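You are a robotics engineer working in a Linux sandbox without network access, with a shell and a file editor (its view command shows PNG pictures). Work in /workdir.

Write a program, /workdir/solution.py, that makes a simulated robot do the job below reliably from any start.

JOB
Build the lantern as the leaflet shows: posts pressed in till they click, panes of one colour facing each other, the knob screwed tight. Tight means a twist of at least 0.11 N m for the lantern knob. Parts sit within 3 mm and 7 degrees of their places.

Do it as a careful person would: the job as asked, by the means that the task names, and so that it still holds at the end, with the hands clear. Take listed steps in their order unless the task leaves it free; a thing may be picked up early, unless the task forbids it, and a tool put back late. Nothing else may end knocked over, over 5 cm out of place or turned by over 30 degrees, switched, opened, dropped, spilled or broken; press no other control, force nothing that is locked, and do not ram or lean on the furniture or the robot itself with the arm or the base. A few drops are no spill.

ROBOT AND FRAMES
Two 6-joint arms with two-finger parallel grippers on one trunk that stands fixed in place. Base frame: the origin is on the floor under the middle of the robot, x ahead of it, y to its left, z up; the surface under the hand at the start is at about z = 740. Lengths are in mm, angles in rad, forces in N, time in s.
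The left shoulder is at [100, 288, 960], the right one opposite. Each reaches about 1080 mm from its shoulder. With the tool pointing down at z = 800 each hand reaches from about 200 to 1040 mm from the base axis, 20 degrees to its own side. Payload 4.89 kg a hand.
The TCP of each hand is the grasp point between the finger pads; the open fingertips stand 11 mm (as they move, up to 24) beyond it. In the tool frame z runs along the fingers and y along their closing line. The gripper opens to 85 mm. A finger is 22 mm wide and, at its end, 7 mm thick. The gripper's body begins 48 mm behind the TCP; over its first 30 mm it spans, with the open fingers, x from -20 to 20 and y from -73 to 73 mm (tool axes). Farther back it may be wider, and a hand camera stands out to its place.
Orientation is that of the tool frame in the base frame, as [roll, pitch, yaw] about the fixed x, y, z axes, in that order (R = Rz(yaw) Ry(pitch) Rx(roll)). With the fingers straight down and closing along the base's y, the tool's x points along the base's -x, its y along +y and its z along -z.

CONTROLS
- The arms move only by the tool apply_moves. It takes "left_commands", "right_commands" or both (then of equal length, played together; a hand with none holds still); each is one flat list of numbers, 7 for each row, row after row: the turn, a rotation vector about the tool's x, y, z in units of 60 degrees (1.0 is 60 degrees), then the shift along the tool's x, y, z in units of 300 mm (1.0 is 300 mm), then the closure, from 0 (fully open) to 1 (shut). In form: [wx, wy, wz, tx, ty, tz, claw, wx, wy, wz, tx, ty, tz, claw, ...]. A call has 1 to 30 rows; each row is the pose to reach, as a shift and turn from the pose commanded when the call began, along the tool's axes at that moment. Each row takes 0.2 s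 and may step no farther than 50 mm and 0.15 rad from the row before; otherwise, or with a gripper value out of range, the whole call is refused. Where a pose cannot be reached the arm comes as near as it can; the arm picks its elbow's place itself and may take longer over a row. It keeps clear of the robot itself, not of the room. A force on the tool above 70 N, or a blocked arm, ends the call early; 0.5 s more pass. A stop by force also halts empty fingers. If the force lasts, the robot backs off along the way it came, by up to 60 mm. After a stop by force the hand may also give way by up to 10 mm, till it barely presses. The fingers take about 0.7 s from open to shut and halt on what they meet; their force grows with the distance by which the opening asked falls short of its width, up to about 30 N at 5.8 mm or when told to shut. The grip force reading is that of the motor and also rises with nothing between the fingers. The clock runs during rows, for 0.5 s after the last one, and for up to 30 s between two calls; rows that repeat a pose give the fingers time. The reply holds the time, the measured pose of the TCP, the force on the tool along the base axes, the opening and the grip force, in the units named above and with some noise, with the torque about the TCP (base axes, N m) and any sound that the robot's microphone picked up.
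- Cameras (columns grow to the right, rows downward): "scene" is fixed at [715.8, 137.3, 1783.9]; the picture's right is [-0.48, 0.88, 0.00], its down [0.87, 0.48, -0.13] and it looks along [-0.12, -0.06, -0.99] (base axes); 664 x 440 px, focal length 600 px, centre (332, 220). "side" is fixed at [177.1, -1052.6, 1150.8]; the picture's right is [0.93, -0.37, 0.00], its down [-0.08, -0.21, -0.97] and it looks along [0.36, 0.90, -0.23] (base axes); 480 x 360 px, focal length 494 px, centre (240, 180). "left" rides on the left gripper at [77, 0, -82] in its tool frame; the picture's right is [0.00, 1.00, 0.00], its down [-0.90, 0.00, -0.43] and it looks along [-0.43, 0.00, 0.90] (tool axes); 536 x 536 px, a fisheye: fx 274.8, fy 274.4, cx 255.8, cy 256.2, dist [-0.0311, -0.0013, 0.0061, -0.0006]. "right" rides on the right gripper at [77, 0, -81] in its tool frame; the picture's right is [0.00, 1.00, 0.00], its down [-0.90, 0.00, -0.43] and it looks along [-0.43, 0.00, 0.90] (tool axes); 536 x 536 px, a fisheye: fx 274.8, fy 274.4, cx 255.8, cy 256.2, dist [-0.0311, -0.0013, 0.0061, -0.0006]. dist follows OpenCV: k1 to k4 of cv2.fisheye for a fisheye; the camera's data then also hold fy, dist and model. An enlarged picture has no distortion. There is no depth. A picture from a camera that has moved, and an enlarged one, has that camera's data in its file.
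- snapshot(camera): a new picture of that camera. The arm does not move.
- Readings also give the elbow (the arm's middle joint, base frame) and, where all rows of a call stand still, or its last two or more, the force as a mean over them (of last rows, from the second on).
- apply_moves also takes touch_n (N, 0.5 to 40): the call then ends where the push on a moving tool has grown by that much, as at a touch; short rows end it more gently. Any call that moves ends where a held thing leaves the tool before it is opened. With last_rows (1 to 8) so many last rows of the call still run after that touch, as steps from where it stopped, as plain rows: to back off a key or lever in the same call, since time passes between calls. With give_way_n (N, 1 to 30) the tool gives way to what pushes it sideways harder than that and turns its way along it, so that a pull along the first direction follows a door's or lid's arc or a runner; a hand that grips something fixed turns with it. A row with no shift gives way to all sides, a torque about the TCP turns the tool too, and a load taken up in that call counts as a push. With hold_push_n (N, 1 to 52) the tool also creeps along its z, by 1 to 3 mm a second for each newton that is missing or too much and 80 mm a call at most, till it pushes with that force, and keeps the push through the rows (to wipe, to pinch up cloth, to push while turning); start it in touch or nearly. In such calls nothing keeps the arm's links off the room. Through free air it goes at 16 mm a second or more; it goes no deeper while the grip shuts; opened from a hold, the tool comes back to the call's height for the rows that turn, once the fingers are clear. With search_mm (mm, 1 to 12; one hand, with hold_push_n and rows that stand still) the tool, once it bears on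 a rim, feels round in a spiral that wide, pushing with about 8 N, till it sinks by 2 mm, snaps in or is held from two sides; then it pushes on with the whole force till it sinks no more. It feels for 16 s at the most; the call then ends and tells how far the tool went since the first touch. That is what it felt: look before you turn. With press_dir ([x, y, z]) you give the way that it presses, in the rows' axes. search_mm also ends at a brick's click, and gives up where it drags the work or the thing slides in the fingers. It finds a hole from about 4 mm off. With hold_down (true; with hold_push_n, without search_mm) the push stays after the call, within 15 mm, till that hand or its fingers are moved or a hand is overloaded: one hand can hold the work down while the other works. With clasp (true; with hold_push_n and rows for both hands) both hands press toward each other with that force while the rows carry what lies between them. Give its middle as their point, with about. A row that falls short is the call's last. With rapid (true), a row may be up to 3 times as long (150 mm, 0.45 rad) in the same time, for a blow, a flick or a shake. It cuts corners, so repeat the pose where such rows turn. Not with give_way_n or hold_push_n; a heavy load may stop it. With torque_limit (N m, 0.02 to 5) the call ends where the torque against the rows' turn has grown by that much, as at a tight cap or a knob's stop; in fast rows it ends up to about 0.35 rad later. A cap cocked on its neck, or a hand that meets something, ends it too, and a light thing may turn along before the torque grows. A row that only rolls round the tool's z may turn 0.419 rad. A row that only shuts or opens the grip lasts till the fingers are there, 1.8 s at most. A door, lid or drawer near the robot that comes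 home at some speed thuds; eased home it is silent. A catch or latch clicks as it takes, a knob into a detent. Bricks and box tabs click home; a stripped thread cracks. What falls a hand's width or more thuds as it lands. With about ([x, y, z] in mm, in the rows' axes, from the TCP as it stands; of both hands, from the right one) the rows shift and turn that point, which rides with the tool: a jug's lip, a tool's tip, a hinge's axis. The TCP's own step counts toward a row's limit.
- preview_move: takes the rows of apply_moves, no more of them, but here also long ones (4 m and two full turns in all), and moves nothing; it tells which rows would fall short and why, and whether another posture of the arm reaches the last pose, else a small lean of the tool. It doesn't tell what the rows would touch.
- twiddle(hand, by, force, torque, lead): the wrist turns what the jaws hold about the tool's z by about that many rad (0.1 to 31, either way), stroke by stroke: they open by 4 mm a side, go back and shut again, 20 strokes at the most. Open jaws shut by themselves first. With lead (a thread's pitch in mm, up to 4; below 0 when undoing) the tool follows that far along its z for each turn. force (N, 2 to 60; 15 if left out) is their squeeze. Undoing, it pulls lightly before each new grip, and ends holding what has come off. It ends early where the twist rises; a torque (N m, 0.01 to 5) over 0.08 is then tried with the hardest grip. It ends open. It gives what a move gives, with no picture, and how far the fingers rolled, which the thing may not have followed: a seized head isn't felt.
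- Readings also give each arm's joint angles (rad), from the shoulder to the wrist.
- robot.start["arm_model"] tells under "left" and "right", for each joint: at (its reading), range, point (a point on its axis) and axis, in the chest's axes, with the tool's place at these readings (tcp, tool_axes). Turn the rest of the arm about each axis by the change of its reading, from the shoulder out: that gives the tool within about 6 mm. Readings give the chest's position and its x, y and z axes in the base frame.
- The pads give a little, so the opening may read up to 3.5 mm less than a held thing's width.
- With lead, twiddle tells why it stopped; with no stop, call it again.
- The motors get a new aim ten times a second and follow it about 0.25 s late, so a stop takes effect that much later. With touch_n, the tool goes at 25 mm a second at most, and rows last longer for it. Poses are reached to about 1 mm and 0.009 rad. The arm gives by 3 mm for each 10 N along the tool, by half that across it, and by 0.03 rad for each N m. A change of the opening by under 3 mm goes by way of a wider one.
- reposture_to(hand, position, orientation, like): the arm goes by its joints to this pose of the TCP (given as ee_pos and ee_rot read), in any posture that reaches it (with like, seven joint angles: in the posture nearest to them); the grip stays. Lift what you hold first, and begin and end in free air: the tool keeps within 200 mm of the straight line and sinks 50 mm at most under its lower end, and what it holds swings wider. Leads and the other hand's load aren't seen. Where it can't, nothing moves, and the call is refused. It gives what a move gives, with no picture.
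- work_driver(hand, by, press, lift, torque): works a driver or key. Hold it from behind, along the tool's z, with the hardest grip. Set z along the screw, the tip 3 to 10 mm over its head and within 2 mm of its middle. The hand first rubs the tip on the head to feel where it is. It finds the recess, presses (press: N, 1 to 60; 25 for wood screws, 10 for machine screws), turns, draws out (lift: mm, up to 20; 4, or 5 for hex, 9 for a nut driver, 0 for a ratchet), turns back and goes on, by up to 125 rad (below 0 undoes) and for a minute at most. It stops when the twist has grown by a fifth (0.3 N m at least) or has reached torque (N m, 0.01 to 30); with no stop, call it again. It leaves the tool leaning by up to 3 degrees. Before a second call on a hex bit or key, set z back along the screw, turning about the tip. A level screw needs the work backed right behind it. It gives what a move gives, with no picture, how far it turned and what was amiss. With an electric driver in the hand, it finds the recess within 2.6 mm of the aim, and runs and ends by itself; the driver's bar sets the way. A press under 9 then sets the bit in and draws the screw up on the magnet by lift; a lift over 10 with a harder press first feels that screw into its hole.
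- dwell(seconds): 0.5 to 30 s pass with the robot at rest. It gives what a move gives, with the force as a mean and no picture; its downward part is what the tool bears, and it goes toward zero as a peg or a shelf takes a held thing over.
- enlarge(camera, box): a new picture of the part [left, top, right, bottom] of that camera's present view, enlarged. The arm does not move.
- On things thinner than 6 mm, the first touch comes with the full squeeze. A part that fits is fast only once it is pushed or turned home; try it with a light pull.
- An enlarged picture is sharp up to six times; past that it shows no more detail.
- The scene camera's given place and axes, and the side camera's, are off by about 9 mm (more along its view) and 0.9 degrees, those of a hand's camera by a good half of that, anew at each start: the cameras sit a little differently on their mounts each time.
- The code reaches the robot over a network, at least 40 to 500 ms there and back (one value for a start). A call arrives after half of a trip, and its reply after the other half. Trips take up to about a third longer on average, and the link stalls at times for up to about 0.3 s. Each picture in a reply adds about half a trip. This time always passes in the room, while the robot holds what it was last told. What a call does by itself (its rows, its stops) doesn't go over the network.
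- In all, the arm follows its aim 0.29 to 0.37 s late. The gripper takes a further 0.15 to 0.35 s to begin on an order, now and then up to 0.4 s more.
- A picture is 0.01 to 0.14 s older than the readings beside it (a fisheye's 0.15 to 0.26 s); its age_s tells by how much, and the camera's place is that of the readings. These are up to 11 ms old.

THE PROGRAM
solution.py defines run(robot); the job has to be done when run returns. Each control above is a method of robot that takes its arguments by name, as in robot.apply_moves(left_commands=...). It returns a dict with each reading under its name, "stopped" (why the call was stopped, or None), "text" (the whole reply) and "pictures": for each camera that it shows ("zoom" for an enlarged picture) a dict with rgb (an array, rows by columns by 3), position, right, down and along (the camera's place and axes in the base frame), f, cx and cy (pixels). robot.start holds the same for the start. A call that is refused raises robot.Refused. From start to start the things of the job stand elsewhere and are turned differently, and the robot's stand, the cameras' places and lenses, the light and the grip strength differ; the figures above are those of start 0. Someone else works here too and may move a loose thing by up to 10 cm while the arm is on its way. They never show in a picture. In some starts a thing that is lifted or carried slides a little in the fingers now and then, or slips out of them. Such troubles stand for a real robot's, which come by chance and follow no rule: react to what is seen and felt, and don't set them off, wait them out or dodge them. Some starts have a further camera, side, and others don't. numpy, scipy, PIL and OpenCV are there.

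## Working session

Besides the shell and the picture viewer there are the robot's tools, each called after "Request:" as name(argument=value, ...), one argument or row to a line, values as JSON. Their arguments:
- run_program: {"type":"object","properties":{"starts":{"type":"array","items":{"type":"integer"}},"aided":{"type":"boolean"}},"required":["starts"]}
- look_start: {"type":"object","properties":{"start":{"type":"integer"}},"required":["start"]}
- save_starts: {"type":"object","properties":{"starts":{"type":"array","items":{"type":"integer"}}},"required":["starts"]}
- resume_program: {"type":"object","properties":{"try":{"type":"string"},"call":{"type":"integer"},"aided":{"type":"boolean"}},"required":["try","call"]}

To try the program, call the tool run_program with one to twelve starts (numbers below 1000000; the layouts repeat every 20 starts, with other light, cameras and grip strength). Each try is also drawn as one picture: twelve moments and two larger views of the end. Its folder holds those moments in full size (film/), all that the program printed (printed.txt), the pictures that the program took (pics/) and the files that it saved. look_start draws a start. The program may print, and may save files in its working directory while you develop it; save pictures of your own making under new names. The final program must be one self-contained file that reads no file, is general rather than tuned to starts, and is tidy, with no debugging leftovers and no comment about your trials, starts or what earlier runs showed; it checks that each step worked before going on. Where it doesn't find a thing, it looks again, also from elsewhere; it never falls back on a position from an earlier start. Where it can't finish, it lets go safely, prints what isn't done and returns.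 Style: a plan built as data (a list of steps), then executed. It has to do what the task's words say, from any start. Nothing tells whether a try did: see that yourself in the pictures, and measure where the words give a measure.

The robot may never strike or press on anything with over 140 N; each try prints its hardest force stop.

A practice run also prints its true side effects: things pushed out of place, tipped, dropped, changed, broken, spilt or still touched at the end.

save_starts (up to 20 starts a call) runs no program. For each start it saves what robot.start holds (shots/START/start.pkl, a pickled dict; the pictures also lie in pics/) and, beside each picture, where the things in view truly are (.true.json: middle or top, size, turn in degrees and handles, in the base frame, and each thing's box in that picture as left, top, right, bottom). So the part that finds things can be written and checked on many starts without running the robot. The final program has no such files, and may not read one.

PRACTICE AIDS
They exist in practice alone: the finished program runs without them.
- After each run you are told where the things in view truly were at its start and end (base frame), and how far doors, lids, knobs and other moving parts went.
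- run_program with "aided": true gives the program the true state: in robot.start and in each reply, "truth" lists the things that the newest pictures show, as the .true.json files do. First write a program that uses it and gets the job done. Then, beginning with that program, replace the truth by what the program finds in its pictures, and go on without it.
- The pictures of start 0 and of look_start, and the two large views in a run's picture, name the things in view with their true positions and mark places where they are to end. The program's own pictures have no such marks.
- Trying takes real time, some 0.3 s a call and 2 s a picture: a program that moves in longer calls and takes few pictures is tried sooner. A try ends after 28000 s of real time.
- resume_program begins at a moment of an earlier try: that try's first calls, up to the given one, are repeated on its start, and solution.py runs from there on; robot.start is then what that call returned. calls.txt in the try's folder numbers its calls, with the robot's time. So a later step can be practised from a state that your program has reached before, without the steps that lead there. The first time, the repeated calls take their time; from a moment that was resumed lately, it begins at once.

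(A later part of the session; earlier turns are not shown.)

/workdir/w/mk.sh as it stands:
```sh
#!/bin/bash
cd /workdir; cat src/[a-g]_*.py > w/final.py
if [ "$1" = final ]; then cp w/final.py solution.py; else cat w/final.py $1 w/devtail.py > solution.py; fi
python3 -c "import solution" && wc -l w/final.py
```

```bash
cd /workdir && cat src/e_builder.py
```

```text
# ---------------------------------------------------------------- building

def filling(part, pose):
    """Points that fill the part's bounding box, or its cylinder if it is round."""
    low, high = part.solid.min(0), part.solid.max(0)
    points = box(*(np.linspace(a, b, int((b - a) / 6) + 2) for a, b in zip(low, high)))
    if not part.period:
        points[:, :2] *= np.minimum(1, high[0] / (np.hypot(*points[:, :2].T) + 1e-9))[:, None]
    return pose(points)


def surroundings(part, pose, margin):
    """Points that enclose the part with a margin to its sides."""
    half = part.solid[:, :2].max(0) + margin
    return pose(box(half[0], half[1], (0, part.height)) if part.period else drum(half[0], (0, part.height)))


def slot_poses(part, rack):
    """The poses in which the part can stand in its rack."""
    rack = Pose(rack.p, spin(nearest(rack.yaw, np.pi)))
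    return [rack * Pose([x, 0, part.foot], spin(0 if part is POST else QUARTER)) for x in SLOTS]


class Builder:
    def __init__(self, robot):
        self.robot = robot
        self.hands = [Hand(robot, "left"), Hand(robot, "right")]
        self.hand = None
        self.base = None                                     # pose of the lantern's base
        self.built = []                                      # (part, its pose in the base's frame)
        self.sightings = {part: [] for part in LOOSE_PARTS}  # where each part may be, likeliest first
        self.homes = {}                                      # where each kind of part was last taken from
        self.racks = {}
        self.clutter = np.zeros((0, 3))                      # points on things that are no parts of the lantern

    # ---- getting about

    def use(self, hand):
        """Makes this the working hand and parks the other one."""
        if hand is not self.hand:
            self.hand = self.hands[hand is self.hands[0]]
            self.park()
            self.hand = hand
        return hand

    def park(self):
        side = max(self.hand.start[1], 360) if self.hand.sign > 0 else -400
        self.travel(Pose([480, side, TABLE + 330], pointing_down(0)))

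    def hand_for(self, source):
        """Puts the hand to work that best reaches both this point and the top of the lantern."""
        def strain(hand):
            points = source + 130 * UP, self.base.p + 280 * UP
            crossing = max(0, *(-hand.sign * p[1] - 170 for p in points))
            return max(hand.stretch(Pose(p, pointing_down(0))) for p in points) + 2 * crossing - 30 * (hand is self.hand)

        return self.use(min(self.hands, key=strain))

    def things(self, lantern=True):
        """All known things, each with its pose."""
        things = [*self.racks.items(), *((part, pose) for part, poses in self.sightings.items() for pose in poses)]
        if lantern and self.base:
            things += [(BASE, self.base)] + [(part, self.base * place) for part, place in self.built]
        return things

    def obstacles(self, but=None, lantern=True):
        """Points in all known things, without the loose part at the pose given."""
        return np.concatenate([self.clutter] + [filling(part, pose) for part, pose in self.things(lantern) if not (
            but and part in LOOSE_PARTS and apart(pose.p, but.p) < 15)])

    def travel(self, goal, rest=0):
        """Rises, crosses over everything on the way and comes down to the goal."""
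        hand, start = self.hand, self.hand.aim
        points = self.obstacles()
        way = (goal.p - start.p)[:2]
        share = np.clip((points - start.p)[:, :2] @ way / (way @ way + 1e-9), 0, 1)
        near = np.hypot(*((points - start.p)[:, :2] - np.outer(share, way)).T) < 140
        tallest = points[near, 2].max(initial=TABLE + 40) if self.racks else TABLE + 130
        level = tallest + (goal.p[2] - (goal * hand.hold)(hand.load.solid)[:, 2].min() + HOVER if hand.load else 55)
        speed = 30.0 if hand.load else 45.0
        legs = [(goal.at_height(max(level, goal.p[2])), speed), (goal, 25.0)]
        if start.p[2] < level - 3:
            legs[:0] = [(start.at_height(min(level, start.p[2] + 25)), 9.0), (start.at_height(level), 25.0)]
        hand.follow(legs, rest)
        if np.linalg.norm(hand.tool.p - goal.p) > 10:
            raise Trouble(f"the {hand.side} hand cannot reach {goal.p.round()}")

    def roomiest(self, tools, opening, obstacles):
        """The index of the tool pose with most room and an easy posture, and that room."""
        rooms = np.array([clearance(tool, opening, obstacles) for tool in tools])
        twists = np.array([abs(tool.yaw - self.hand.easy_yaw(tool.p)) for tool in tools])
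        leans = np.array([np.pi - tool.tilt for tool in tools])
        best = int(np.argmax(np.minimum(rooms, 18) - 5 * twists - 25 * leans - 99 * (twists > 2.0)))
        return best, rooms[best]

    # ---- finding things

    def lookout(self, x, y):
        """A whole picture from high above the working hand's half of the table."""
        self.travel(Pose([x, y * self.hand.sign, TABLE + 330], pointing_down(0)), REST)
        return self.hand.look()

    def scan(self, views, part):
        """Poses of the part anywhere on the table, each with its score, best first."""
        return search(views, part, Pose([560, 0, TABLE]), 420, 3.0, any_turn=True, count=5)

    def find_base(self):
        for spot in (spot for pair in LOOKOUTS for spot in pair):
            for hand in self.hands[::-1]:
                self.use(hand)
                pose, score = self.scan([self.lookout(*spot)], BASE)[0]
                if score > 0.45:
                    self.base = Pose(pose.p, spin(nearest(pose.yaw, QUARTER)))
                    return
        raise Trouble("the base is not in sight")

    def calibrate(self, hand):
        """Finds how the hand's camera really sits on its mount, from several views of the base."""
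        self.use(hand)
        sights = []
        for yaw, aside, height in CALIBRATION_VIEWS:
            spot = self.base.p + spin(yaw * hand.sign) @ [0.25 * height, aside * hand.sign, 26 + height]
            spot[1] = hand.sign * max(hand.sign * spot[1], -260)
            self.travel(hand.within_reach(Pose(spot, pointing_down(yaw * hand.sign))), REST)
            view = hand.look(surroundings(BASE, self.base, 25))
            pose, agreement = search([view], BASE, self.base, 30, 1.5, count=1)[0]
            if agreement < 0.15:
                self.find_base()
                raise Trouble("the base is not where it was seen")
            sights.append((view, BASE.edges))
        base, correction = self.base, Pose()
        for reach in (25, 6):
            cameras = [view.camera * correction for view, _ in sights]
            x, agreement = adjust(sights, lambda x: [camera.nudged(x[:6]).inverse() * base.nudged(x[6:])
                                                     for camera in cameras],
                                  [6, 6, 8, 0.015, 0.015, 0.015, 15, 15, 0, 0, 0, 0.05], reach)
            base, correction = base.nudged(x[6:]), correction.nudged(x[:6])
        if agreement < 0.65:
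            self.find_base()
            raise Trouble(f"the {hand.side} camera's views of the base disagree")
        hand.correction, self.base = hand.correction * correction, base

    def survey(self, kinds=KINDS, index=0, ruled_out=()):
        """Looks over the table with both hands and notes where the things of these kinds are."""
        views = []
        for hand in sorted(self.hands, key=lambda hand: hand is not self.hand):
            self.use(hand)
            views += [self.lookout(*spot) for spot in LOOKOUTS[index]]
        for kind in kinds:
            taken = [filling(part, pose) for part, pose in self.things() if kind not in (part, part.rack)]
            taken = np.concatenate(taken + [[pose.p] for pose in ruled_out])
            found = [(pose, score * (1 if np.hypot(*(taken - pose.p)[:, :2].T).min() > 10 else 0.3))
                     for pose, score in self.scan(views, kind)]
            pose, score = max(found, key=lambda result: result[1])
            for part in (part for part in LOOSE_PARTS if kind in (part, part.rack)):
                self.sightings[part] = [] if score < 0.15 else self.slots(views, part, pose) if part.rack else [pose]
            if kind not in LOOSE_PARTS and score >= 0.15:
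                self.racks[kind] = pose
        self.map_clutter(views)

    def slots(self, views, part, rack):
        """The places in the rack where the part may stand, those that show its colour first."""
        top = np.outer(np.linspace(-0.6, 0.6, 7), part.solid.max(0) * [1, 0, 0]) + 90 * UP

        def shows_colour(pose):
            return np.concatenate([[0], *(view.sample(part.edges[0].tint, pose(top)) for view in views)]).mean()

        return sorted(slot_poses(part, rack), key=lambda pose: -min(shows_colour(pose), 0.5))

    def map_clutter(self, views):
        """Notes the places that look like neither bare table nor a known thing."""
        known = [surroundings(part, pose, 8) for part, pose in self.things()]
        xs, ys = np.arange(220, 960, 6.0), np.arange(-560, 560, 6.0)
        odd, bare = np.zeros((2, len(xs), len(ys)), bool)
        for view in views:
            view = view.without(known)
            colours, seen = view.flat(view.rgb, xs, ys, TABLE + 10)
            plain = (np.ptp(colours, axis=2) < 0.2 * colours.max(2)) & (colours.max(2) > 0.5)
            odd, bare = odd | (seen > 0) & ~plain, bare | (seen > 0) & plain
        rows, columns = np.nonzero(odd & ~bare)
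        self.clutter = np.c_[xs[rows], ys[columns], np.full(len(rows), TABLE + 38)]

    def lantern_sights(self, view, with_load=True):
        """The edges of the lantern that are fit to measure it by, each with the view that masks what hides them."""
        hand, members = self.hand, [(BASE, Pose())] + self.built
        if hand.load and with_load:
            view = view.without([surroundings(hand.load, hand.tool * hand.hold, 2),
                                 surroundings(hand.load, (hand.tool * hand.hold).shifted(-12 * UP), 2)])
        parts = [part for part, _ in members]
        shown = members[parts.index(FRAME):] if FRAME in parts else [m for m in members if m[0] in (BASE, POST)]
        sights = []
        for part, place in shown:
            hiding = [surroundings(other, self.base * spot, 1.5 + 3 * (other is BASE)) for other, spot in members
                      if spot is not place and (spot.p[2] + other.height > place.p[2] + part.height + 1
                                                or other is BASE and part is FRAME)]
            sights.append((view.without(hiding), placed(pin(110, 119) if part is POST else part.edges, place)))
        return sights

    def lantern_window(self):
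        top = max([26] + [place.p[2] + part.height for part, place in self.built])
        low = 120 if any(part is FRAME for part, _ in self.built) else 20
        return self.base(np.r_[box(76, 76, (low, low + 20)), box(60, 60, (low, top))])

    def measure_lantern(self):
        """Updates the lantern's pose from here, searching wider if it has moved; tells how far it had."""
        before = self.base
        pose, agreement = fit(self.lantern_sights(self.hand.look(self.lantern_window())), before, [3, 3, 0, 0, 0, 0.04], 8)
        if agreement > 0.5:
            self.base = pose
            return apart(pose.p, before.p)
        for spot in (None, *LOOKOUTS[0], *LOOKOUTS[1]):
            view = self.lookout(*spot) if spot else self.hand.look()
            edges = [edge for _, edges in self.lantern_sights(view) for edge in edges]
            found = []
            for guess in candidates([view], edges, before.p, 150, before.yaw + np.arange(-11, 12) * 0.07, 2.5, 4):
                self.base = guess
                found.append(fit(self.lantern_sights(view), guess, [4, 4, 0, 0, 0, 0.05], 5))
            self.base, agreement = max(found, key=lambda result: result[1])
            if agreement > 0.45:
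                return 99.0
            self.base = before
        raise Trouble("the lantern is not in sight")

    # ---- picking up

    def beside_lantern(self, pose):
        return np.abs(self.base.inverse()(pose.p)[:2]).max() < 65 + 75

    def grasps(self, part, pose):
        """The ways to take the part, each as the part's pose turned by its symmetry and the tool's pose."""
        hand, options = self.hand, []
        for yaw in (pose.yaw + np.arange(0, 6.28, part.period)) if part.period else np.arange(-5, 6) * 0.35:
            turned = Pose(pose.p, spin(yaw))
            for lean in (0, 0.4, -0.4) if part is KNOB and self.beside_lantern(pose) else (0,):
                options.append((turned, turned * Pose([0, -hand.sign * part.bar, part.grip],
                                                      turn([0, lean, 0]) @ pointing_down(0))))
        return options

    def hover_over(self, part, guess):
        """Looks at the place from above; gives the part's pose and the grasp, or None if the part isn't there."""
        hand = self.hand
        for _ in range(3):
            options = self.grasps(part, guess)
            guess, grasp = options[self.roomiest([tool for _, tool in options], part.opening, self.obstacles(guess))[0]]
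            hand.opening = part.opening
            views = []
            for aside in (30, -30) if part.lean else (0,):
                self.travel(hand.within_reach(grasp.shifted(guess.R @ [0, aside, part.height - part.grip + 115])), REST)
                views.append(hand.look(surroundings(part, guess, 22)))
            pose, agreement = search(views, part, guess, 20, 1.0)[0]
            if agreement > 0.45:
                middle = Pose(pose([0, 0, part.grip]) - part.grip * UP, spin(pose.yaw))
                return pose, middle * guess.inverse() * grasp
            if part.rack:
                return None
            guess, agreement = search([hand.look()], part, guess, 130, 2.0, any_turn=True)[0]
            if agreement < 0.45 or apart(guess.p, self.base.p) < 70:
                return None
            self.sightings[part][:1] = [guess]
        return None

    def locate(self, part):
        """Finds the part and leaves the working hand above it; gives the part's pose and the grasp."""
        ruled_out = []
        for index in range(len(LOOKOUTS) + 1):
            while self.sightings[part]:
                guess = self.sightings[part][0]
                self.hand_for(guess.p)
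                found = self.hover_over(part, guess)
                if found:
                    self.sightings[part][0] = found[0]
                    return found
                self.sightings[part].pop(0)
                ruled_out += [] if part.rack else [guess]
            if index < len(LOOKOUTS):
                self.survey([part.rack or part], index, ruled_out)
        raise Lost(part, "is not in sight")

    def take(self, part):
        """Grips the part where it stands."""
        pose, grasp = self.locate(part)
        hand = self.hand
        hand.follow([(grasp.shifted(UP * (part.height - part.grip + 70)), 15.0)])
        if hand.feel(grasp.shifted(8 * UP), 6) or hand.feel(grasp, 6, REST):
            raise Trouble(f"the fingers met something on the way to the {part.name}")
        pose, agreement = fit([(hand.look(surroundings(part, pose, 5)), part.edges)], pose,
                              [not part.seen_edge_on, 1, 0, part.lean / 3, 0, 0.005 * bool(part.period)], 2.5)
        if agreement < 0.3:
            raise Trouble(f"the {part.name} is not between the fingers")
        hold, planned = hand.tool.inverse() * pose, grasp.inverse() * pose
        hold.p[1] = hand.sign * part.bar
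        if part is not HOOD:
            hold.R = turn([0, turn_of(planned.R @ pointing_down(0))[1], 0]) @ pointing_down(0)
        hand.close_on(part, hold, pose)
        self.homes[part] = pose

    def measure_hold(self):
        """Updates how the part sits in the fingers; it may have slid down between them."""
        hand, part = self.hand, self.hand.load
        if part.seen_edge_on:
            return
        pose = hand.tool * hand.hold
        view = hand.look(np.r_[surroundings(part, pose, 3), surroundings(part, pose.shifted(-15 * UP), 3)])
        pose, found = hand.tool * hand.hold, []
        spread = [0.4, 0.25, 5, 0.02 if part.bar else 0.003, 0.012, part.swivel * bool(part.period)]
        for slide in range(0, int(part.height - part.grip) + 22, 4):
            guess = pose.shifted(-slide * UP)
            seen, agreement = fit([(view, part.held_edges or part.edges)], guess, spread, 3,
                                  guess.inverse()(hand.tool.p))
            found.append((agreement - 0.003 * slide, seen))
        agreement, seen = max(found, key=lambda result: result[0])
        if agreement > 0.25:
            hand.hold = hand.tool.inverse() * seen

    # ---- putting down

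    def rise(self, part):
        """Takes the open hand up from the part, to where its camera sees it."""
        hand = self.hand
        hand.follow([(hand.aim.shifted(25 * UP), 8.0), (hand.aim.shifted(UP * (part.height - part.grip + 110)), 25.0)],
                    REST)

    def release(self):
        part, self.hand.load = self.hand.load, None
        self.hand.grip(part.opening)
        self.rise(part)

    def work_in(self, target, entry, slack, clicks=False):
        """Lowers the load from above to the target pose, working it in if it catches; tells whether it is home."""
        hand, part = self.hand, self.hand.load

        def proud():
            return (hand.tool * hand.hold).p[2] - target.p[2]

        def home():
            return "snap" in hand.sounds and proud() < 7 if clicks else proud() < slack

        goal, hand.sounds = target * hand.hold.inverse(), ""
        hand.follow([(goal.at_height(hand.aim.p[2] - 2), 10.0)])
        if not hand.feel(goal.shifted(UP * (entry + 5)), part.push):
            hand.feel(goal.shifted(-8 * UP), part.push)
        for radius in (1.5, 2.5):
            if not home():
                hand.follow([(hand.aim, 1.0)], 2)
                self.measure_hold()
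            if part.seen_edge_on and proud() > entry + 3:
                hand.hold = hand.tool.inverse() * (hand.tool * hand.hold).at_height(target.p[2] + entry)
            if home() or proud() > entry + 6:
                break
            middle = hand.aim
            hand.play([middle.shifted(spin(0.52 * k) @ [radius * min(1, k / 5), 0, 0]) for k in range(1, 25)]
                      + [middle] * 2, hold_push_n=0.7 * part.push, press_dir=list(-UP @ middle.R))
            if proud() > 1 or not home():
                hand.feel(hand.aim.shifted(-UP * (proud() + 8)), part.push)
        if home() or proud() < slack:
            return True
        hand.follow([(hand.aim.shifted(UP * max(5, entry + 12 - proud())), 8.0)])
        return False

    def set_down(self, pose):
        """Lowers the load by touch to this pose on the table or in its rack, and lets go."""
        hand, part = self.hand, self.hand.load
        entry = part.rack.height - part.foot if part.rack and pose.tilt < 1 else 0
        for aside in (0, 2.5, -2.5):
            self.travel((pose * hand.hold.inverse()).shifted(UP * (entry + HOVER)), REST)
            self.measure_hold()
            if self.work_in(pose * Pose([aside, 0, 0]), entry, max(6, entry - 8)):
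                break
        self.release()

    def free_spot(self, here, room):
        """A place on the table near this pose with that much room around it, or as much as there is."""
        obstacles = np.unique(self.obstacles(here)[:, :2] // 4, axis=0) * 4 + 2
        spots = [spot for spot in box(np.arange(320, max(self.base.p[0], 560), 15), np.arange(-330, 330, 15), [TABLE])
                 if apart(spot, self.base.p) > 180 and self.hand.stretch(Pose(spot + 150 * UP, pointing_down(0))) < STRETCH]
        return max(spots, key=lambda spot: min(np.hypot(*(obstacles - spot[:2]).T).min(), room)
                   - 0.03 * apart(spot, here.p))[:2]

    def make_room(self, part):
        """Moves the part to a free place if it lies too near the lantern to be gripped once that is built."""
        if not self.beside_lantern(self.locate(part)[0]):
            return
        self.take(part)
        here = self.hand.source
        pose = Pose([*self.free_spot(here, 65), TABLE], here.R)
        self.set_down(pose)
        self.sightings[part] = [pose]

    def seat_options(self, part, place):
        """The part's place in the base's frame, turned by its symmetry so that the tool has most room."""
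        places = [Pose(place.p, place.R @ spin(yaw)) for yaw in np.arange(0, 6.28, part.period or QUARTER)]
        tools = [self.base * place * self.hand.hold.inverse() for place in places]
        return places[self.roomiest(tools, part.opening, self.obstacles(self.hand.source, lantern=False))[0]]

    def line_up(self, part, place):
        """Brings the load above its place and measures both."""
        hand = self.hand
        for _ in range(4):
            above = (self.base * place * hand.hold.inverse()).shifted(UP * (part.entry + HOVER))
            self.travel(above.shifted(above.R @ [0, 3.5 * hand.hold.p[1] * bool(part.bar), 0]), REST)
            if part.bar:
                moved = self.measure_lantern()
                self.travel(above, REST)
                self.measure_hold()
            else:
                self.measure_hold()
                moved = self.measure_lantern()
            if moved < 6:
                return
        raise Trouble("the lantern cannot be measured")

    def seat(self, part, place):
        """Takes the part and seats it; the fingers stay shut. Gives its place, turned as it was used."""
        self.take(part)
        place = self.seat_options(part, place)
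        for aside in (0, 0, 2, -2):
            self.line_up(part, place)
            if self.work_in(self.base * place * Pose([aside, 0, 0]), part.entry, part.slack, part.clicks):
                return place
        raise Trouble(f"the {part.name} does not go into its place")

    def confirm(self, part, place):
        """Checks in a picture that the released part sits in its place."""
        hand = self.hand
        for poses in self.sightings.values():
            poses[:] = [pose for pose in poses if apart(pose.p, hand.source.p) > 15]
        self.built.append((part, place))
        self.measure_lantern()
        expected = self.base * place
        seen, agreement = fit([(hand.look(surroundings(part, expected, 8)), part.edges)], expected,
                              [2, 2, 0, 0, 0, 0.02 * bool(part.period)], 3)
        if agreement < 0.25 or apart(seen.p, expected.p) > 2.5:
            self.built.pop()
            raise Trouble(f"the {part.name} does not sit in its place")

    def insert(self, part, place):
        place = self.seat(part, place)
        self.release()
        self.confirm(part, place)

    def run_down(self):
        """Spins the knob some turns and brings the open hand back to mid range; tells whether it met resistance."""
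        hand = self.hand
        hand.read(self.robot.twiddle(hand=hand.side, by=31, lead=PITCH, torque=0.08))
        stopped = bool(hand.stopped)
        hand.resume(hand.tool)
        hand.opening = KNOB.opening
        hand.roll(hand.wrist - 1.0, 0.35)
        return stopped

    def tighten(self):
        """Turns the knob in small steps, pressing the lantern onto the table; tells whether it is then tight."""
        hand = self.hand
        hand.grip(0)
        if hand.width < KNOB.width - 4:
            raise Trouble("the knob is not between the fingers")
        hand.play([hand.aim.shifted(-2.9 * UP)] * 2)
        step = 0.04
        for _ in range(8):
            hand.roll(step, 0.03)
            twist = hand.twist()
            if twist > TIGHT + 0.05:
                break
            step = min((TIGHT + 0.07 - twist) / 0.6, 0.15)
        hand.play([hand.aim.shifted(2.9 * UP)] * 2)
        hand.grip(KNOB.opening)
        return twist > TIGHT + 0.02

    def screw_on(self, part, place):
        """Sets the knob on the stud and turns it until the wrist feels that it is tight."""
        self.make_room(part)
        self.seat(part, place.shifted(THREAD * UP))
        self.hand.load = None
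        if not any(self.run_down() and self.tighten() for _ in range(6)):
            raise Trouble("the knob does not get tight")
        self.rise(part)
        self.confirm(part, place)

    def back_off(self):
        """Leaves the working hand empty and raised; a part that it holds goes back to where it came from."""
        hand = self.hand
        if hand.load:
            self.set_down(hand.source)
        else:
            hand.grip(max(hand.opening, hand.width + 12) if hand.width < 70 else 85)
            hand.follow([(hand.aim.at_height(max(hand.aim.p[2], TABLE + 240)), 12.0)])

    def withdraw(self):
        for hand in self.hands:
            self.hand = hand
            self.park()
```

```bash
cd /workdir && cat src/f_rescue.py src/g_plan.py; cat w/devtail.py; cat w/m_post.py; cat w/lg.sh
```

```text
# ---------------------------------------------------------------- parts that have fallen over

@dataclass
class Pick:
    """A way to take a fallen part."""
    cost: float
    opening: float
    entering: Pose  # the tool when the fingers are round the part
    closing: Pose   # the tool when they shut
    pose: Pose      # the part, turned by its symmetry
    hold: Pose
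    tip: float      # angle at which a pane that is held like this enters its slot, corner first


class Rescue:
    """Finds a part that has fallen over and stands it where it came from."""

    def __init__(self, builder, part):
        self.builder, self.part, self.home = builder, part, builder.homes[part]
        self.last_seen = self.home(part.middle)
        self.obstacles = builder.obstacles(self.home)
        self.farthest = max(filling(*thing)[:, 0].max() for thing in builder.things())
        self.wall = self.find_wall()

    def run(self):
        """Works in rounds of looking and moving until the part is home or there is no room to take it."""
        for _ in range(2 * TRIES):
            try:
                if self.is_home() or not self.handle(self.find()):
                    return
            except Trouble as trouble:
                print(f"standing up the {self.part.name}: {trouble}")
                blocked = "blocked" in str(self.builder.hand.stopped)
                self.builder.back_off()
                if blocked:
                    del self.builder.homes[self.part]
                    return

    # ---- finding it

    def find_wall(self):
        """The y of the table's left edge, which shows as a dark line along the wall."""
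        picture, ys = self.builder.hands[0].lens, np.arange(500, 800, 3.0)
        view = View(picture, camera_pose(picture), 1.0)
        brightness = np.median(view.flat(view.rgb.sum(2), np.arange(440, 660, 10.0), ys, TABLE)[0], axis=0)
        return ys[gaussian_filter1d(brightness, 2, order=2, mode="nearest").argmax()]

    def hand_near(self, point):
        return self.builder.use(self.builder.hands[int(point[1] < 0)])

    def others(self):
        return [(other, pose) for other, pose in self.builder.things() if apart(pose.p, self.home.p) > 15]

    def is_home(self):
        if apart(self.last_seen, self.home.p) > 15:
            return False
        self.hand_near(self.home.p)
        found = self.builder.hover_over(self.part, self.home)
        if not found or self.part.rack and apart(found[0].p, self.home.p) > 8:
            return False
        sightings = self.builder.sightings[self.part]
        sightings[:] = [found[0]] + [pose for pose in sightings if self.part.rack and apart(pose.p, self.home.p) > 15]
        return True

    def stands(self, pose):
        """Whether this is a part that can be taken in the usual way."""
        upright = abs(pose.R[2, 2]) if self.part.seen_edge_on else pose.R[2, 2]
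        return upright > 0.95 and (not self.part.rack or any(
            other.rack is self.part.rack and apart(pose(self.part.middle), known.p) < 14 for other, known in self.others()))

    def views_of(self, centre, height, window):
        hand, views = self.hand_near(centre), []
        for x, y in ((-20, 0), (60, 70), (60, -70)):
            spot = [centre[0] + x, centre[1] + y, TABLE + height]
            self.builder.travel(hand.within_reach(Pose(spot, pointing_down(0))), REST)
            views.append(hand.look(window))
        return views

    def look_round(self, centre, radius, least):
        """The likeliest pose in which such a part lies round the centre, or None."""
        views = self.views_of(centre, 130 + radius, centre + box(radius, radius, 30))
        alike = [surroundings(other, pose, 3) for other, pose in self.others() if other in TUMBLES[self.part].alike]
        return next((pose for pose, score in search_fallen(views, self.part, centre, radius, alike)
                     if score > least and not self.stands(pose)), None)

    def find(self):
        """Looks near where the part was last seen, then wider, then round the lantern."""
        least = 0.45 if self.part.rack else 0.24
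        pose = self.look_round(self.last_seen, 70, least)
        for centre in (self.last_seen, self.builder.base.p):
            guess = None if pose else self.look_round(centre, 170, 0.15)
            pose = pose or guess and self.look_round(guess(self.part.middle), 70, least)
        return pose

    def measure_rack(self):
        """Updates the pose of the part's rack, of its slot and of all that stands in the rack."""
        builder, rack = self.builder, self.part.rack
        before = builder.racks[rack]
        views = self.views_of(before.p, 220, surroundings(rack, before, 12))
        now, agreement = fit([(view, rack.edges + SLOT_RIMS[rack]) for view in views], before, [4, 4, 0, 0, 0, 0.05], 8)
        if agreement > 0.25:
            builder.racks[rack] = now
            for poses in (poses for part, poses in builder.sightings.items() if part.rack is rack):
                poses[:] = [now * before.inverse() * pose for pose in poses]
            self.home = min(slot_poses(self.part, now), key=lambda slot: apart(slot.p, self.home.p))
            self.obstacles = builder.obstacles(self.home)

    # ---- choosing a way

    def cost(self, tool, opening, obstacles):
        """How awkward this pose of the tool is; infinite if it is out of reach or has no room."""
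        hand, before = self.builder.hand, tool * Pose([0, 0, -APPROACH])
        lean, twist, joints = np.pi - tool.tilt, abs(tool.yaw - hand.easy_yaw(tool.p)), hand.wrist_joints(before)
        pitch = np.arcsin((joints[0, 2] - joints[1, 2]) / 100.001)
        if (lean > 1.1 or abs(pitch) > 1.0 or twist > 2.3 or hand.stretch(before.shifted(100 * UP)) > STRETCH
                or hand.sign * joints[0, 1] < -200 or joints[:, 1].max() > self.wall - 72
                or not 250 < joints[0, 0] < max(self.farthest, tool.p[0]) + 80):
            return np.inf
        joints = hand.wrist_joints(tool)[1:]
        room = min(clearance(tool, opening, obstacles), clearance(before, opening, obstacles),
                   np.linalg.norm(obstacles - joints[:, None], axis=2).min() - 75, joints[:, 2].min() - TABLE - 75)
        floor = min(tool(solid)[:, 2].min() for solids in gripper_solids(opening) for solid in solids) - TABLE + 4
        return 8 / room + 4 / floor + lean + abs(pitch) + 0.3 * twist if min(room, floor) > 0.5 else np.inf

    def picks(self, pose):
        """The ways to take the part as it lies. A flat pane is first tipped up with the lower finger."""
        part, tumble = self.part, TUMBLES[self.part]
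        obstacles = np.r_[self.obstacles, filling(part, pose)]
        for flip, yaw, (x, z, lean), roll, (opening, lift) in product(
                (0, np.pi)[:1 + part.seen_edge_on], part.turns, tumble.holds, (0, np.pi), tumble.openings):
            turned = pose.nudged(np.array([0, 0, 0, 0, flip, 0]), part.middle) * Pose(R=spin(yaw))
            grasp = Pose([x, 0, z], turn([0, lean, 0]) @ pointing_down(roll)) * Pose([0, 0, -PAD])
            entering = closing = level = turned * grasp
            if lift:
                upward, far_edge = np.sign(level.R[2, 1]), grasp.inverse()(part.solid)[:, 2].max()
                closing = level.nudged(np.array([0, 0, 0, upward * lift, 0, 0]), np.array([0, 0, far_edge]))
                entering = Pose(level([0, 0, 3]), closing.R) * Pose([0, upward * (opening / 2 - 5.5), -11.5])
            cost = self.cost(entering, opening, obstacles) + 3 * lift + 0.05 * abs(z - part.middle[2] - 15)
            way = (closing.shifted(share * (entering.p - closing.p)) for share in (0, 0.4, 0.7, 0.85))
            if cost < np.inf and all(clearance(tool, opening, self.obstacles) > 0.5 for tool in way):
                yield Pick(cost, opening, entering, closing, turned, grasp.inverse(),
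                           max(0, lean - 0.95, 0.6 * lift) * part.seen_edge_on)

    def at_home(self, pick):
        """The poses in which the part, held like this, can be put back where it came from."""
        tipping = np.array([30 * pick.tip, 0, 0, 0, -pick.tip, 0])
        return [(self.home * Pose(R=spin(yaw))).nudged(tipping, self.part.solid[0]) for yaw in self.part.turns]

    def best_way(self, pose, targets):
        """The cost, the pick and the target of the easiest way from this pose to one of targets(pick)."""
        spare = 7 * UP * self.part.seen_edge_on  # a pane may be let go before it is quite down in its slot
        ways = [(pick.cost + self.cost(target.shifted(spare) * pick.hold.inverse(), self.part.opening, self.obstacles),
                 pick, target)
                for pick in sorted(self.picks(pose), key=lambda pick: pick.cost)[:16] for target in targets(pick)]
        return min(ways, key=lambda way: way[0], default=(np.inf, None, None))

    def jutting_poses(self, pose):
        """Where a pane that lies on its holder can be slid to so that it juts out over an edge."""
        part, rack = self.part, self.builder.racks[self.part.rack]
        x, y, z = rack.inverse()(pose(part.middle))
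        if abs(pose.R[2, 1]) < 0.9 or not 10 < z < 32:
            return []
        level = Pose(R=turn(np.cross(pose.R[:, 1], UP) * np.sign(pose.R[2, 1])) @ pose.R) * Pose(-part.middle)
        x, y, tall = np.clip(x, -66, 66), np.clip(y, -20, 20), self.obstacles[self.obstacles[:, 2] > TABLE + 30]
        poses = []
        for spot in ((x, -36), (x, 36), (-72, y), (72, y)):
            end = level.shifted(rack([*spot, part.rack.height + 1.5]))
            way = [end.shifted(share * (pose(part.middle) - end(part.middle))) for share in (0, 0.25, 0.5)]
            if not any((abs(each.inverse()(tall) - part.middle) < [44.5, 15, 50]).all(1).any() for each in way):
                poses.append(end)
        return poses

    def halfway_poses(self, pose):
        """Where the part could be laid if it cannot be stood up at once; those that allow that, the best first."""
        part = self.part
        if part.seen_edge_on:
            poses = self.jutting_poses(pose)
        else:
            spot = [*self.builder.free_spot(self.home, 100), TABLE + part.width / 2]
            poses = [Pose(spot, spin(yaw) @ turn([0, -QUARTER, 0])) * Pose(-part.middle) for yaw in np.arange(8) * np.pi / 4]
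        costs = [self.best_way(each, self.at_home)[0] + 0.03 * apart(each.p, pose.p) for each in poses]
        return [poses[k] for k in np.argsort(costs) if costs[k] < np.inf]

    # ---- doing it

    def handle(self, pose):
        """Brings the part home or a stage nearer to it; tells whether that was possible."""
        if not pose:
            return False
        self.last_seen = pose(self.part.middle)
        if self.part.rack:
            self.measure_rack()
        self.hand_near(self.last_seen)
        cost, pick, target = self.best_way(pose, self.at_home)
        if cost == np.inf:
            poses = self.halfway_poses(pose)
            if poses and self.part.seen_edge_on:
                self.drag(poses[0](self.part.middle) - self.last_seen)
                return True
            cost, pick, target = self.best_way(pose, lambda pick: poses[:4])
        if cost < np.inf:
            self.carry(pick, target)
        return cost < np.inf

    def drag(self, by):
        """Slides a pane that lies on its holder with the fingertips. They slip on it, so they go a little farther."""
        hand, heading = self.builder.hand, by * [1, 1, 0] / np.hypot(*by[:2])
        yaw = nearest(self.builder.racks[self.part.rack].yaw, np.pi)
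        tool = Pose(self.last_seen - 15 * heading + 25 * UP, pointing_down(yaw))
        hand.opening = 13
        self.builder.travel(tool.shifted(30 * UP))
        if not hand.feel(tool.shifted(-10 * UP), 3) or hand.tool.p[2] > tool.p[2] + 8:
            raise Trouble("the fingers did not come to rest on it")
        hand.play([hand.aim.shifted((by + 8 * heading) * k / 16) for k in range(1, 17)], hold_push_n=4)
        self.last_seen = self.last_seen + by
        self.builder.rise(self.part)

    def carry(self, pick, target):
        hand, part = self.builder.hand, self.part
        hand.opening = pick.opening
        self.builder.travel(pick.entering * Pose([0, 0, -APPROACH]))
        if hand.feel(pick.entering, 3):
            hand.follow([(hand.aim * Pose([0, 0, -1]), 1.0)], 2)
        short = hand.tool.p - pick.entering.p
        if np.linalg.norm(short) > 9:
            hand.follow([(hand.aim * Pose([0, 0, -APPROACH]), 8.0)])
            raise Trouble("the fingers met something on the way to it")
        hand.follow([(pick.closing.shifted(short), 5.0)], 2)
        hand.close_on(part, pick.hold.shifted(-short @ pick.closing.R * [1, 0, 1]), pick.pose)
        if not part.seen_edge_on:
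            hand.follow([(hand.aim.shifted(15 * UP), 5.0)], REST)
            pose = hand.tool * hand.hold
            pose, agreement = fit([(hand.look(surroundings(part, pose, 5)), TUMBLES[part].edges)], pose,
                                  [2, 0.3, 2, 0.005, 0.04, 0], 4, part.middle)
            hand.hold = hand.tool.inverse() * pose if agreement > 0.3 else hand.hold
        self.builder.set_down(target)
        self.last_seen = target(part.middle)


# ---------------------------------------------------------------- the plan

def place(x, y, z, yaw=0.0):
    return Pose([x, y, z], spin(yaw))


def make_plan(builder):
    """The steps as (what is done, action, arguments), in the leaflet's order."""
    left, right = builder.hands
    return [
        ("find the base", builder.find_base, ()),
        ("tune the right camera", builder.calibrate, (right,)),
        ("tune the left camera", builder.calibrate, (left,)),
        ("find the parts", builder.survey, ()),
        ("lay the knob within reach", builder.make_room, (KNOB,)),
        ("set the dish into the ring", builder.insert, (DISH, place(0, 0, 26))),
        ("stand the candle in the dish", builder.insert, (CANDLE, place(0, 0, 30))),
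        ("press in the first post", builder.insert, (POST, place(48, -48, 16))),
        ("press in the second post", builder.insert, (POST, place(48, 48, 16))),
        ("press in the third post", builder.insert, (POST, place(-48, -48, 16))),
        ("press in the fourth post", builder.insert, (POST, place(-48, 48, 16))),
        ("slide in the first orange pane", builder.insert, (ORANGE, place(48, 0, 26, QUARTER))),
        ("slide in the second orange pane, facing it", builder.insert, (ORANGE, place(-48, 0, 26, QUARTER))),
        ("slide in the first green pane", builder.insert, (GREEN, place(0, -48, 26))),
        ("slide in the second green pane, facing it", builder.insert, (GREEN, place(0, 48, 26))),
        ("lay the frame on the posts", builder.insert, (FRAME, place(0, 0, 126))),
        ("set the hood into the frame", builder.insert, (HOOD, place(0, 0, 131))),
        ("screw the knob tight", builder.screw_on, (KNOB, place(0, 0, 179))),
    ]


def carry_out(builder, title, action, arguments):
    """Tries one step a few times; tells whether it is done."""
    for _ in range(TRIES):
        try:
            action(*arguments)
            return True
        except (Trouble, builder.robot.Refused) as trouble:
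            print(f"{title}: {trouble}")
            try:
                builder.back_off()
                if isinstance(trouble, Lost) and trouble.part in TUMBLES and trouble.part in builder.homes:
                    Rescue(builder, trouble.part).run()
            except (Trouble, builder.robot.Refused) as further:
                print(f"{title}: {further}")
    return False


def run(robot):
    builder = Builder(robot)
    plan = make_plan(builder)
    while plan and carry_out(builder, *plan[0]):
        plan.pop(0)
    carry_out(builder, "take the hands away", builder.withdraw, ())
    print("Not done: " + "; ".join(step[0] for step in plan) if plan else "The lantern is built.")


# ==== development tail
import pickle, time, traceback, sys
_run=run
def run(robot):
    LOG=open('log.txt','w'); OUT=[]; S={'T':robot.start.get('truth') or [],'t':0,'n':0,'B':None}
    np.set_printoptions(precision=2,suppress=True,linewidth=200)
    def log(*a): print(*a,file=LOG,flush=True)
    G=Builder.__init__.__globals__
    def P(p): return f"[{p.p[0]:.1f} {p.p[1]:.1f} {p.p[2]:.1f} y{np.degrees(p.yaw):.1f}]"
    def rel(h): return f"[{h.p[0]:.2f} {h.p[1]:.2f} {h.p[2]:.1f} r{np.degrees(turn_of(h.R@pointing_down(0))).round(1)}]"
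    def tr(name,p):
        c=[t for t in S['T'] if t['name'].endswith(name) or name in t['name'] and name=='post holder']
        if not c: return ''
        t=min(c,key=lambda t:apart(t['centre'],p.p))
        return f"true({t['centre'][0]-p.p[0]:+.1f} {t['centre'][1]-p.p[1]:+.1f} {t['foot_top_z'][0]-p.p[2]:+.1f} y{np.degrees(nearest(np.radians(t['yaw'])-p.yaw,QUARTER)):+.1f} t{t['tilt']})"
    class Proxy:
        start=robot.start; Refused=robot.Refused
        def __getattr__(s,k):
            def f(**a):
                r=getattr(robot,k)(**a); S['n']+=1; S['t']=r.get('t',S['t'])
                T=r.get('truth')
                if T: S['T']=T+[u for u in S['T'] if u['name'] not in {t['name'] for t in T}]
                x=[l[:130] for l in r.get('text','').split('\n') if l and not l.startswith(('left_','right_','chest','t:','left j','right j','stops so far'))]
                x=[l[:100] for l in x]; x=[('touch' if 'as much as was asked' in l else l) for l in x]
                if x and k not in('enlarge','snapshot'):
                    h=S['B'].hand; log(f'      #{S["n"]} {S["t"]} {k}',r.get(h.side+'_ee_pos'),'F',r.get(h.side+'_wrist_force'),'w',r.get(h.side+'_gripper_width'),x)
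                return r
            return f
    def wrap(cls,name,after):
        old=getattr(cls,name)
        def new(self,*a,**k):
            r=old(self,*a,**k); after(self,r,*a); return r
        setattr(cls,name,new)
    oi=Builder.__init__
    def init(self,r): S['B']=self; oi(self,r)
    Builder.__init__=init
    def onlook(h,view,*a):
        pic=dict(view.lens); pic['rgb']=cv2.imencode('.png',pic['rgb'],[cv2.IMWRITE_PNG_COMPRESSION,1])[1]; B=S['B']
        t=lambda p:None if p is None else (p.p.copy(),p.R.copy())
        OUT.append(dict(side=h.side,tag=sys._getframe(2).f_code.co_name,pic=pic,camera=t(view.camera),tool=t(h.tool),width=h.width,white=h.white,truth=S['T'],
            base=t(B.base),built=[(p.name,t(q)) for p,q in B.built],load=h.load and h.load.name,hold=t(h.hold),call=S['n'],fits=[]))
    wrap(Hand,'look',onlook)
    of=G['fit']
    def fit2(sights,guess,*a,**k):
        p,q=of(sights,guess,*a,**k); S['q']=q; S['fit']=p
        if OUT: OUT[-1]['fits'].append(((guess.p,guess.R),(p.p,p.R),q))
        return p,q
    G['fit']=fit2
    oa=G['adjust']
    def adj2(*a):
        x,q=oa(*a); S['aq']=q; return x,q
    G['adjust']=adj2
    def bestq(): return max([f[2] for f in OUT[-1]['fits']] or [0])
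    V=lambda: f'v{len(OUT)-1} q{bestq():.2f}'
    wrap(Builder,'find_base',lambda B,r:log('  base',V(),P(B.base),tr('base',B.base)))
    wrap(Builder,'calibrate',lambda B,r,h:log('  calib',h.side,h.correction.p,np.degrees(turn_of(h.correction.R)),'q%.2f'%S['aq'],P(B.base),tr('base',B.base)))
    wrap(Builder,'survey',lambda B,r,*a:log('  survey',f'v{len(OUT)-1}',*[f'\n     {p.name} {P(v[0])} {tr(p.name,v[0])}' if v else f'\n     {p.name} NONE' for p,v in B.sightings.items()]))
    wrap(Builder,'hover_over',lambda B,r,p,g:log('  look',B.hand.side,V(),*((P(r[0]),tr(p.name,r[0])) if r else ('MISS',P(g)))))
    wrap(Builder,'take',lambda B,r,p:log('  took',V(),P(B.hand.source),'w',B.hand.width,'hold',rel(B.hand.hold)))
    wrap(Builder,'measure_hold',lambda B,r:B.hand.load.seen_edge_on or log('  hold',V(),rel(B.hand.hold),tr(B.hand.load.name,B.hand.tool*B.hand.hold)))
    wrap(Builder,'measure_lantern',lambda B,r:log('  lantern',V(),P(B.base),'moved %.1f'%r,tr('base',B.base),'' if not(B.hand.load and B.hand.load.seen_edge_on) else '\n  hold '+V()+' '+rel(B.hand.hold)+' '+tr(B.hand.load.name,B.hand.tool*B.hand.hold)))
    wrap(Builder,'work_in',lambda B,r,pl,*a:log('  lowered',r,((B.hand.tool*B.hand.hold).p-pl.p).round(1),tr(B.hand.load.name,pl)))
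    wrap(Builder,'confirm',lambda B,r,p,pl:log('  confirm',V(),(S['fit'].p-(B.base*pl).p)[:2].round(1),tr(p.name,B.base*pl)))
    def fall(part,p):
        c=[t for t in S['T'] if t['name'].endswith(part.name)]; m=p(part.middle)
        t=min(c,key=lambda t:np.linalg.norm(t['centre']-m)) if c else None
        return f"{m.round()} t{np.degrees(p.tilt):.0f}"+(f" true({(t['centre']-m).round()} t{t['tilt']})" if t else '')
    osf=G['search_fallen']
    def sf(views,part,centre,radius,known):
        F=osf(views,part,centre,radius,known); K=[]; OUT[-1]["fallen"]=(part.name,centre,radius,known)
        for p,q in F:
            if q>.15 and all(apart(p(part.middle),o(part.middle))>28 for o,_ in K): K.append((p,q))
        log(f'    search r{radius} v{len(OUT)-1}',*[f'| q{q:.2f} {fall(part,p)}' for p,q in K if p.tilt>.09 or not part.rack or part is not POST][:3]); return F
    G['search_fallen']=sf
    ocarry=Rescue.carry
    def carry(R,pick,target):
        log(f'    carry #{S["n"]} cost {pick.cost:.1f} open {pick.opening} tip {pick.tip:.2f} at {pick.hold.inverse()([0,0,PAD]).round()} tool {P(pick.entering)} lean {np.pi-pick.entering.tilt:.2f} -> {P(target)} tilt {target.tilt:.2f} tool {P(target*pick.hold.inverse())}')
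        ocarry(R,pick,target)
    Rescue.carry=carry
    wrap(Rescue,"drag",lambda R,r,by:log("    dragged",by.round()))
    wrap(Rescue,"measure_rack",lambda R,r:log("    rack q%.2f"%S["q"],P(R.builder.racks[R.part.rack]),tr(R.part.rack.name,R.builder.racks[R.part.rack])))
    wrap(Rescue,'run',lambda R,r:log('    rescue over #',S['n']))
    def ontwist(h,r):
        x=robot.dwell(seconds=0.5); S['n']+=1
        log('      twist %.3f'%r,'wrist %.2f'%h.wrist,h.tool.p,'F',x[h.side+'_wrist_force'],'w',h.width,h.sounds)
    wrap(Hand,'twist',ontwist)
    op=Hand.play
    def play(h,poses,**o):
        op(h,poses,**o)
        if 'hold_push_n' in o: log('      wiggled to',h.tool.p)
    Hand.play=play
    ot=robot.twiddle
    def tw(s,**a):
        r=ot(**a); S['n']+=1; h=S['B'].hand
        log(f'      #{S["n"]} twiddle',r.get(h.side+'_ee_pos'),r.get(h.side+'_ee_rot'),'T',r.get(h.side+'_ft_torque'),'w',r.get(h.side+'_gripper_width'),r.get('fingers rolled'),[l for l in r['text'].split('\n') if l and not l.startswith(('left_','right_','chest','t:','left j','right j','stops so far'))])
        return r
    Proxy.twiddle=tw
    oc=G['carry_out']
    def co(B,title,*a):
        log(f'{title} (#{S["n"]} t={S["t"]})'); return oc(B,title,*a)
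    G['carry_out']=co
    G['print']=lambda *a,**k:(log('!!',*a),sys.stdout.write(' '.join(map(str,a))+'\n')) if not k else __builtins__['print'](*a,**k) if isinstance(__builtins__,dict) else __builtins__.print(*a,**k)
    try: _run(Proxy())
    finally: pickle.dump(dict(views=OUT),open('views.pkl','wb'))
TRIES = 3
_take = Builder.take
_DROPS = {'left': 0}
def take(B, part):
    _take(B, part)
    if not _DROPS['left']: return
    _DROPS['left'] -= 1
    hand, rng = B.hand, _DROPS['rng']
    start = hand.aim
    level = TABLE + 135 + part.grip + HOVER
    way = (B.base.p - start.p) * [1, 1, 0]; way /= np.linalg.norm(way)
    poses = [start.shifted(UP * 25 * k / 3) for k in (1, 2, 3)]
    n = int((level - poses[-1].p[2]) / 25) + 1
    z0 = poses[-1].p[2]
    off = np.r_[rng.normal(0, 5 if part is POST else 2, 2), 0]
    poses += [start.at_height(z0 + (level - z0) * k / n).shifted(off) for k in range(1, n + 1)]
    poses += [poses[-1].shifted(way * 28 * k) for k in range(1, 5)]
    k = int(rng.integers(4, len(poses) - 3)) if part.rack else len(poses) - 5
    back, rows = hand.aim.inverse(), []
    poses = poses[:k + 5]
    for i, pose in enumerate(poses):
        step = back * pose
        rows += [*turn_of(step.R) / (np.pi / 3), *step.p / 300, 1 if i < k else 1 - (part.width + 8) / 85]
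    hand.read(B.robot.apply_moves(**{f"{hand.side}_commands": [float(v) for v in rows]}))
    hand.aim = poses[-1] if not hand.stopped else hand.tool
    hand.grip(0)
    hand.follow([(hand.aim, 1.0)])
Builder.take = take
def _with_drop(action):
    def act(*a):
        if _DROPS.get('step') is not a[-1]:
            _DROPS['step'] = a[-1]; _DROPS['left'] = 1
        action(*a)
    return act
_make_plan = make_plan
def make_plan(B):
    _DROPS['rng'] = np.random.default_rng(int(abs(B.hands[0].start[0] * 1000 + B.hands[0].white[0] * 77)))
    plan = _make_plan(B)
    return plan[:4] + [(t, _with_drop(a), g) for t, a, g in plan[7:11]]
def run(robot):
    builder = Builder(robot)
    for step in make_plan(builder):
        if not carry_out(builder, *step): print('FAILED', step[0]); break
    carry_out(builder, "take the hands away", builder.withdraw, ())
#!/bin/bash
# usage: lg.sh RUN FROM-PATTERN NLINES
sed -n "/^$2/,\$p" runs/$1/log.txt | grep -v -E "^     [a-z]|^  (lantern|confirm|took)" | sed 's/  */ /g' | cut -c1-${4:-230} | head -$3
```

```bash
cd /workdir && w/mk.sh w/m_pane.py
```

```text
1515 w/final.py
```

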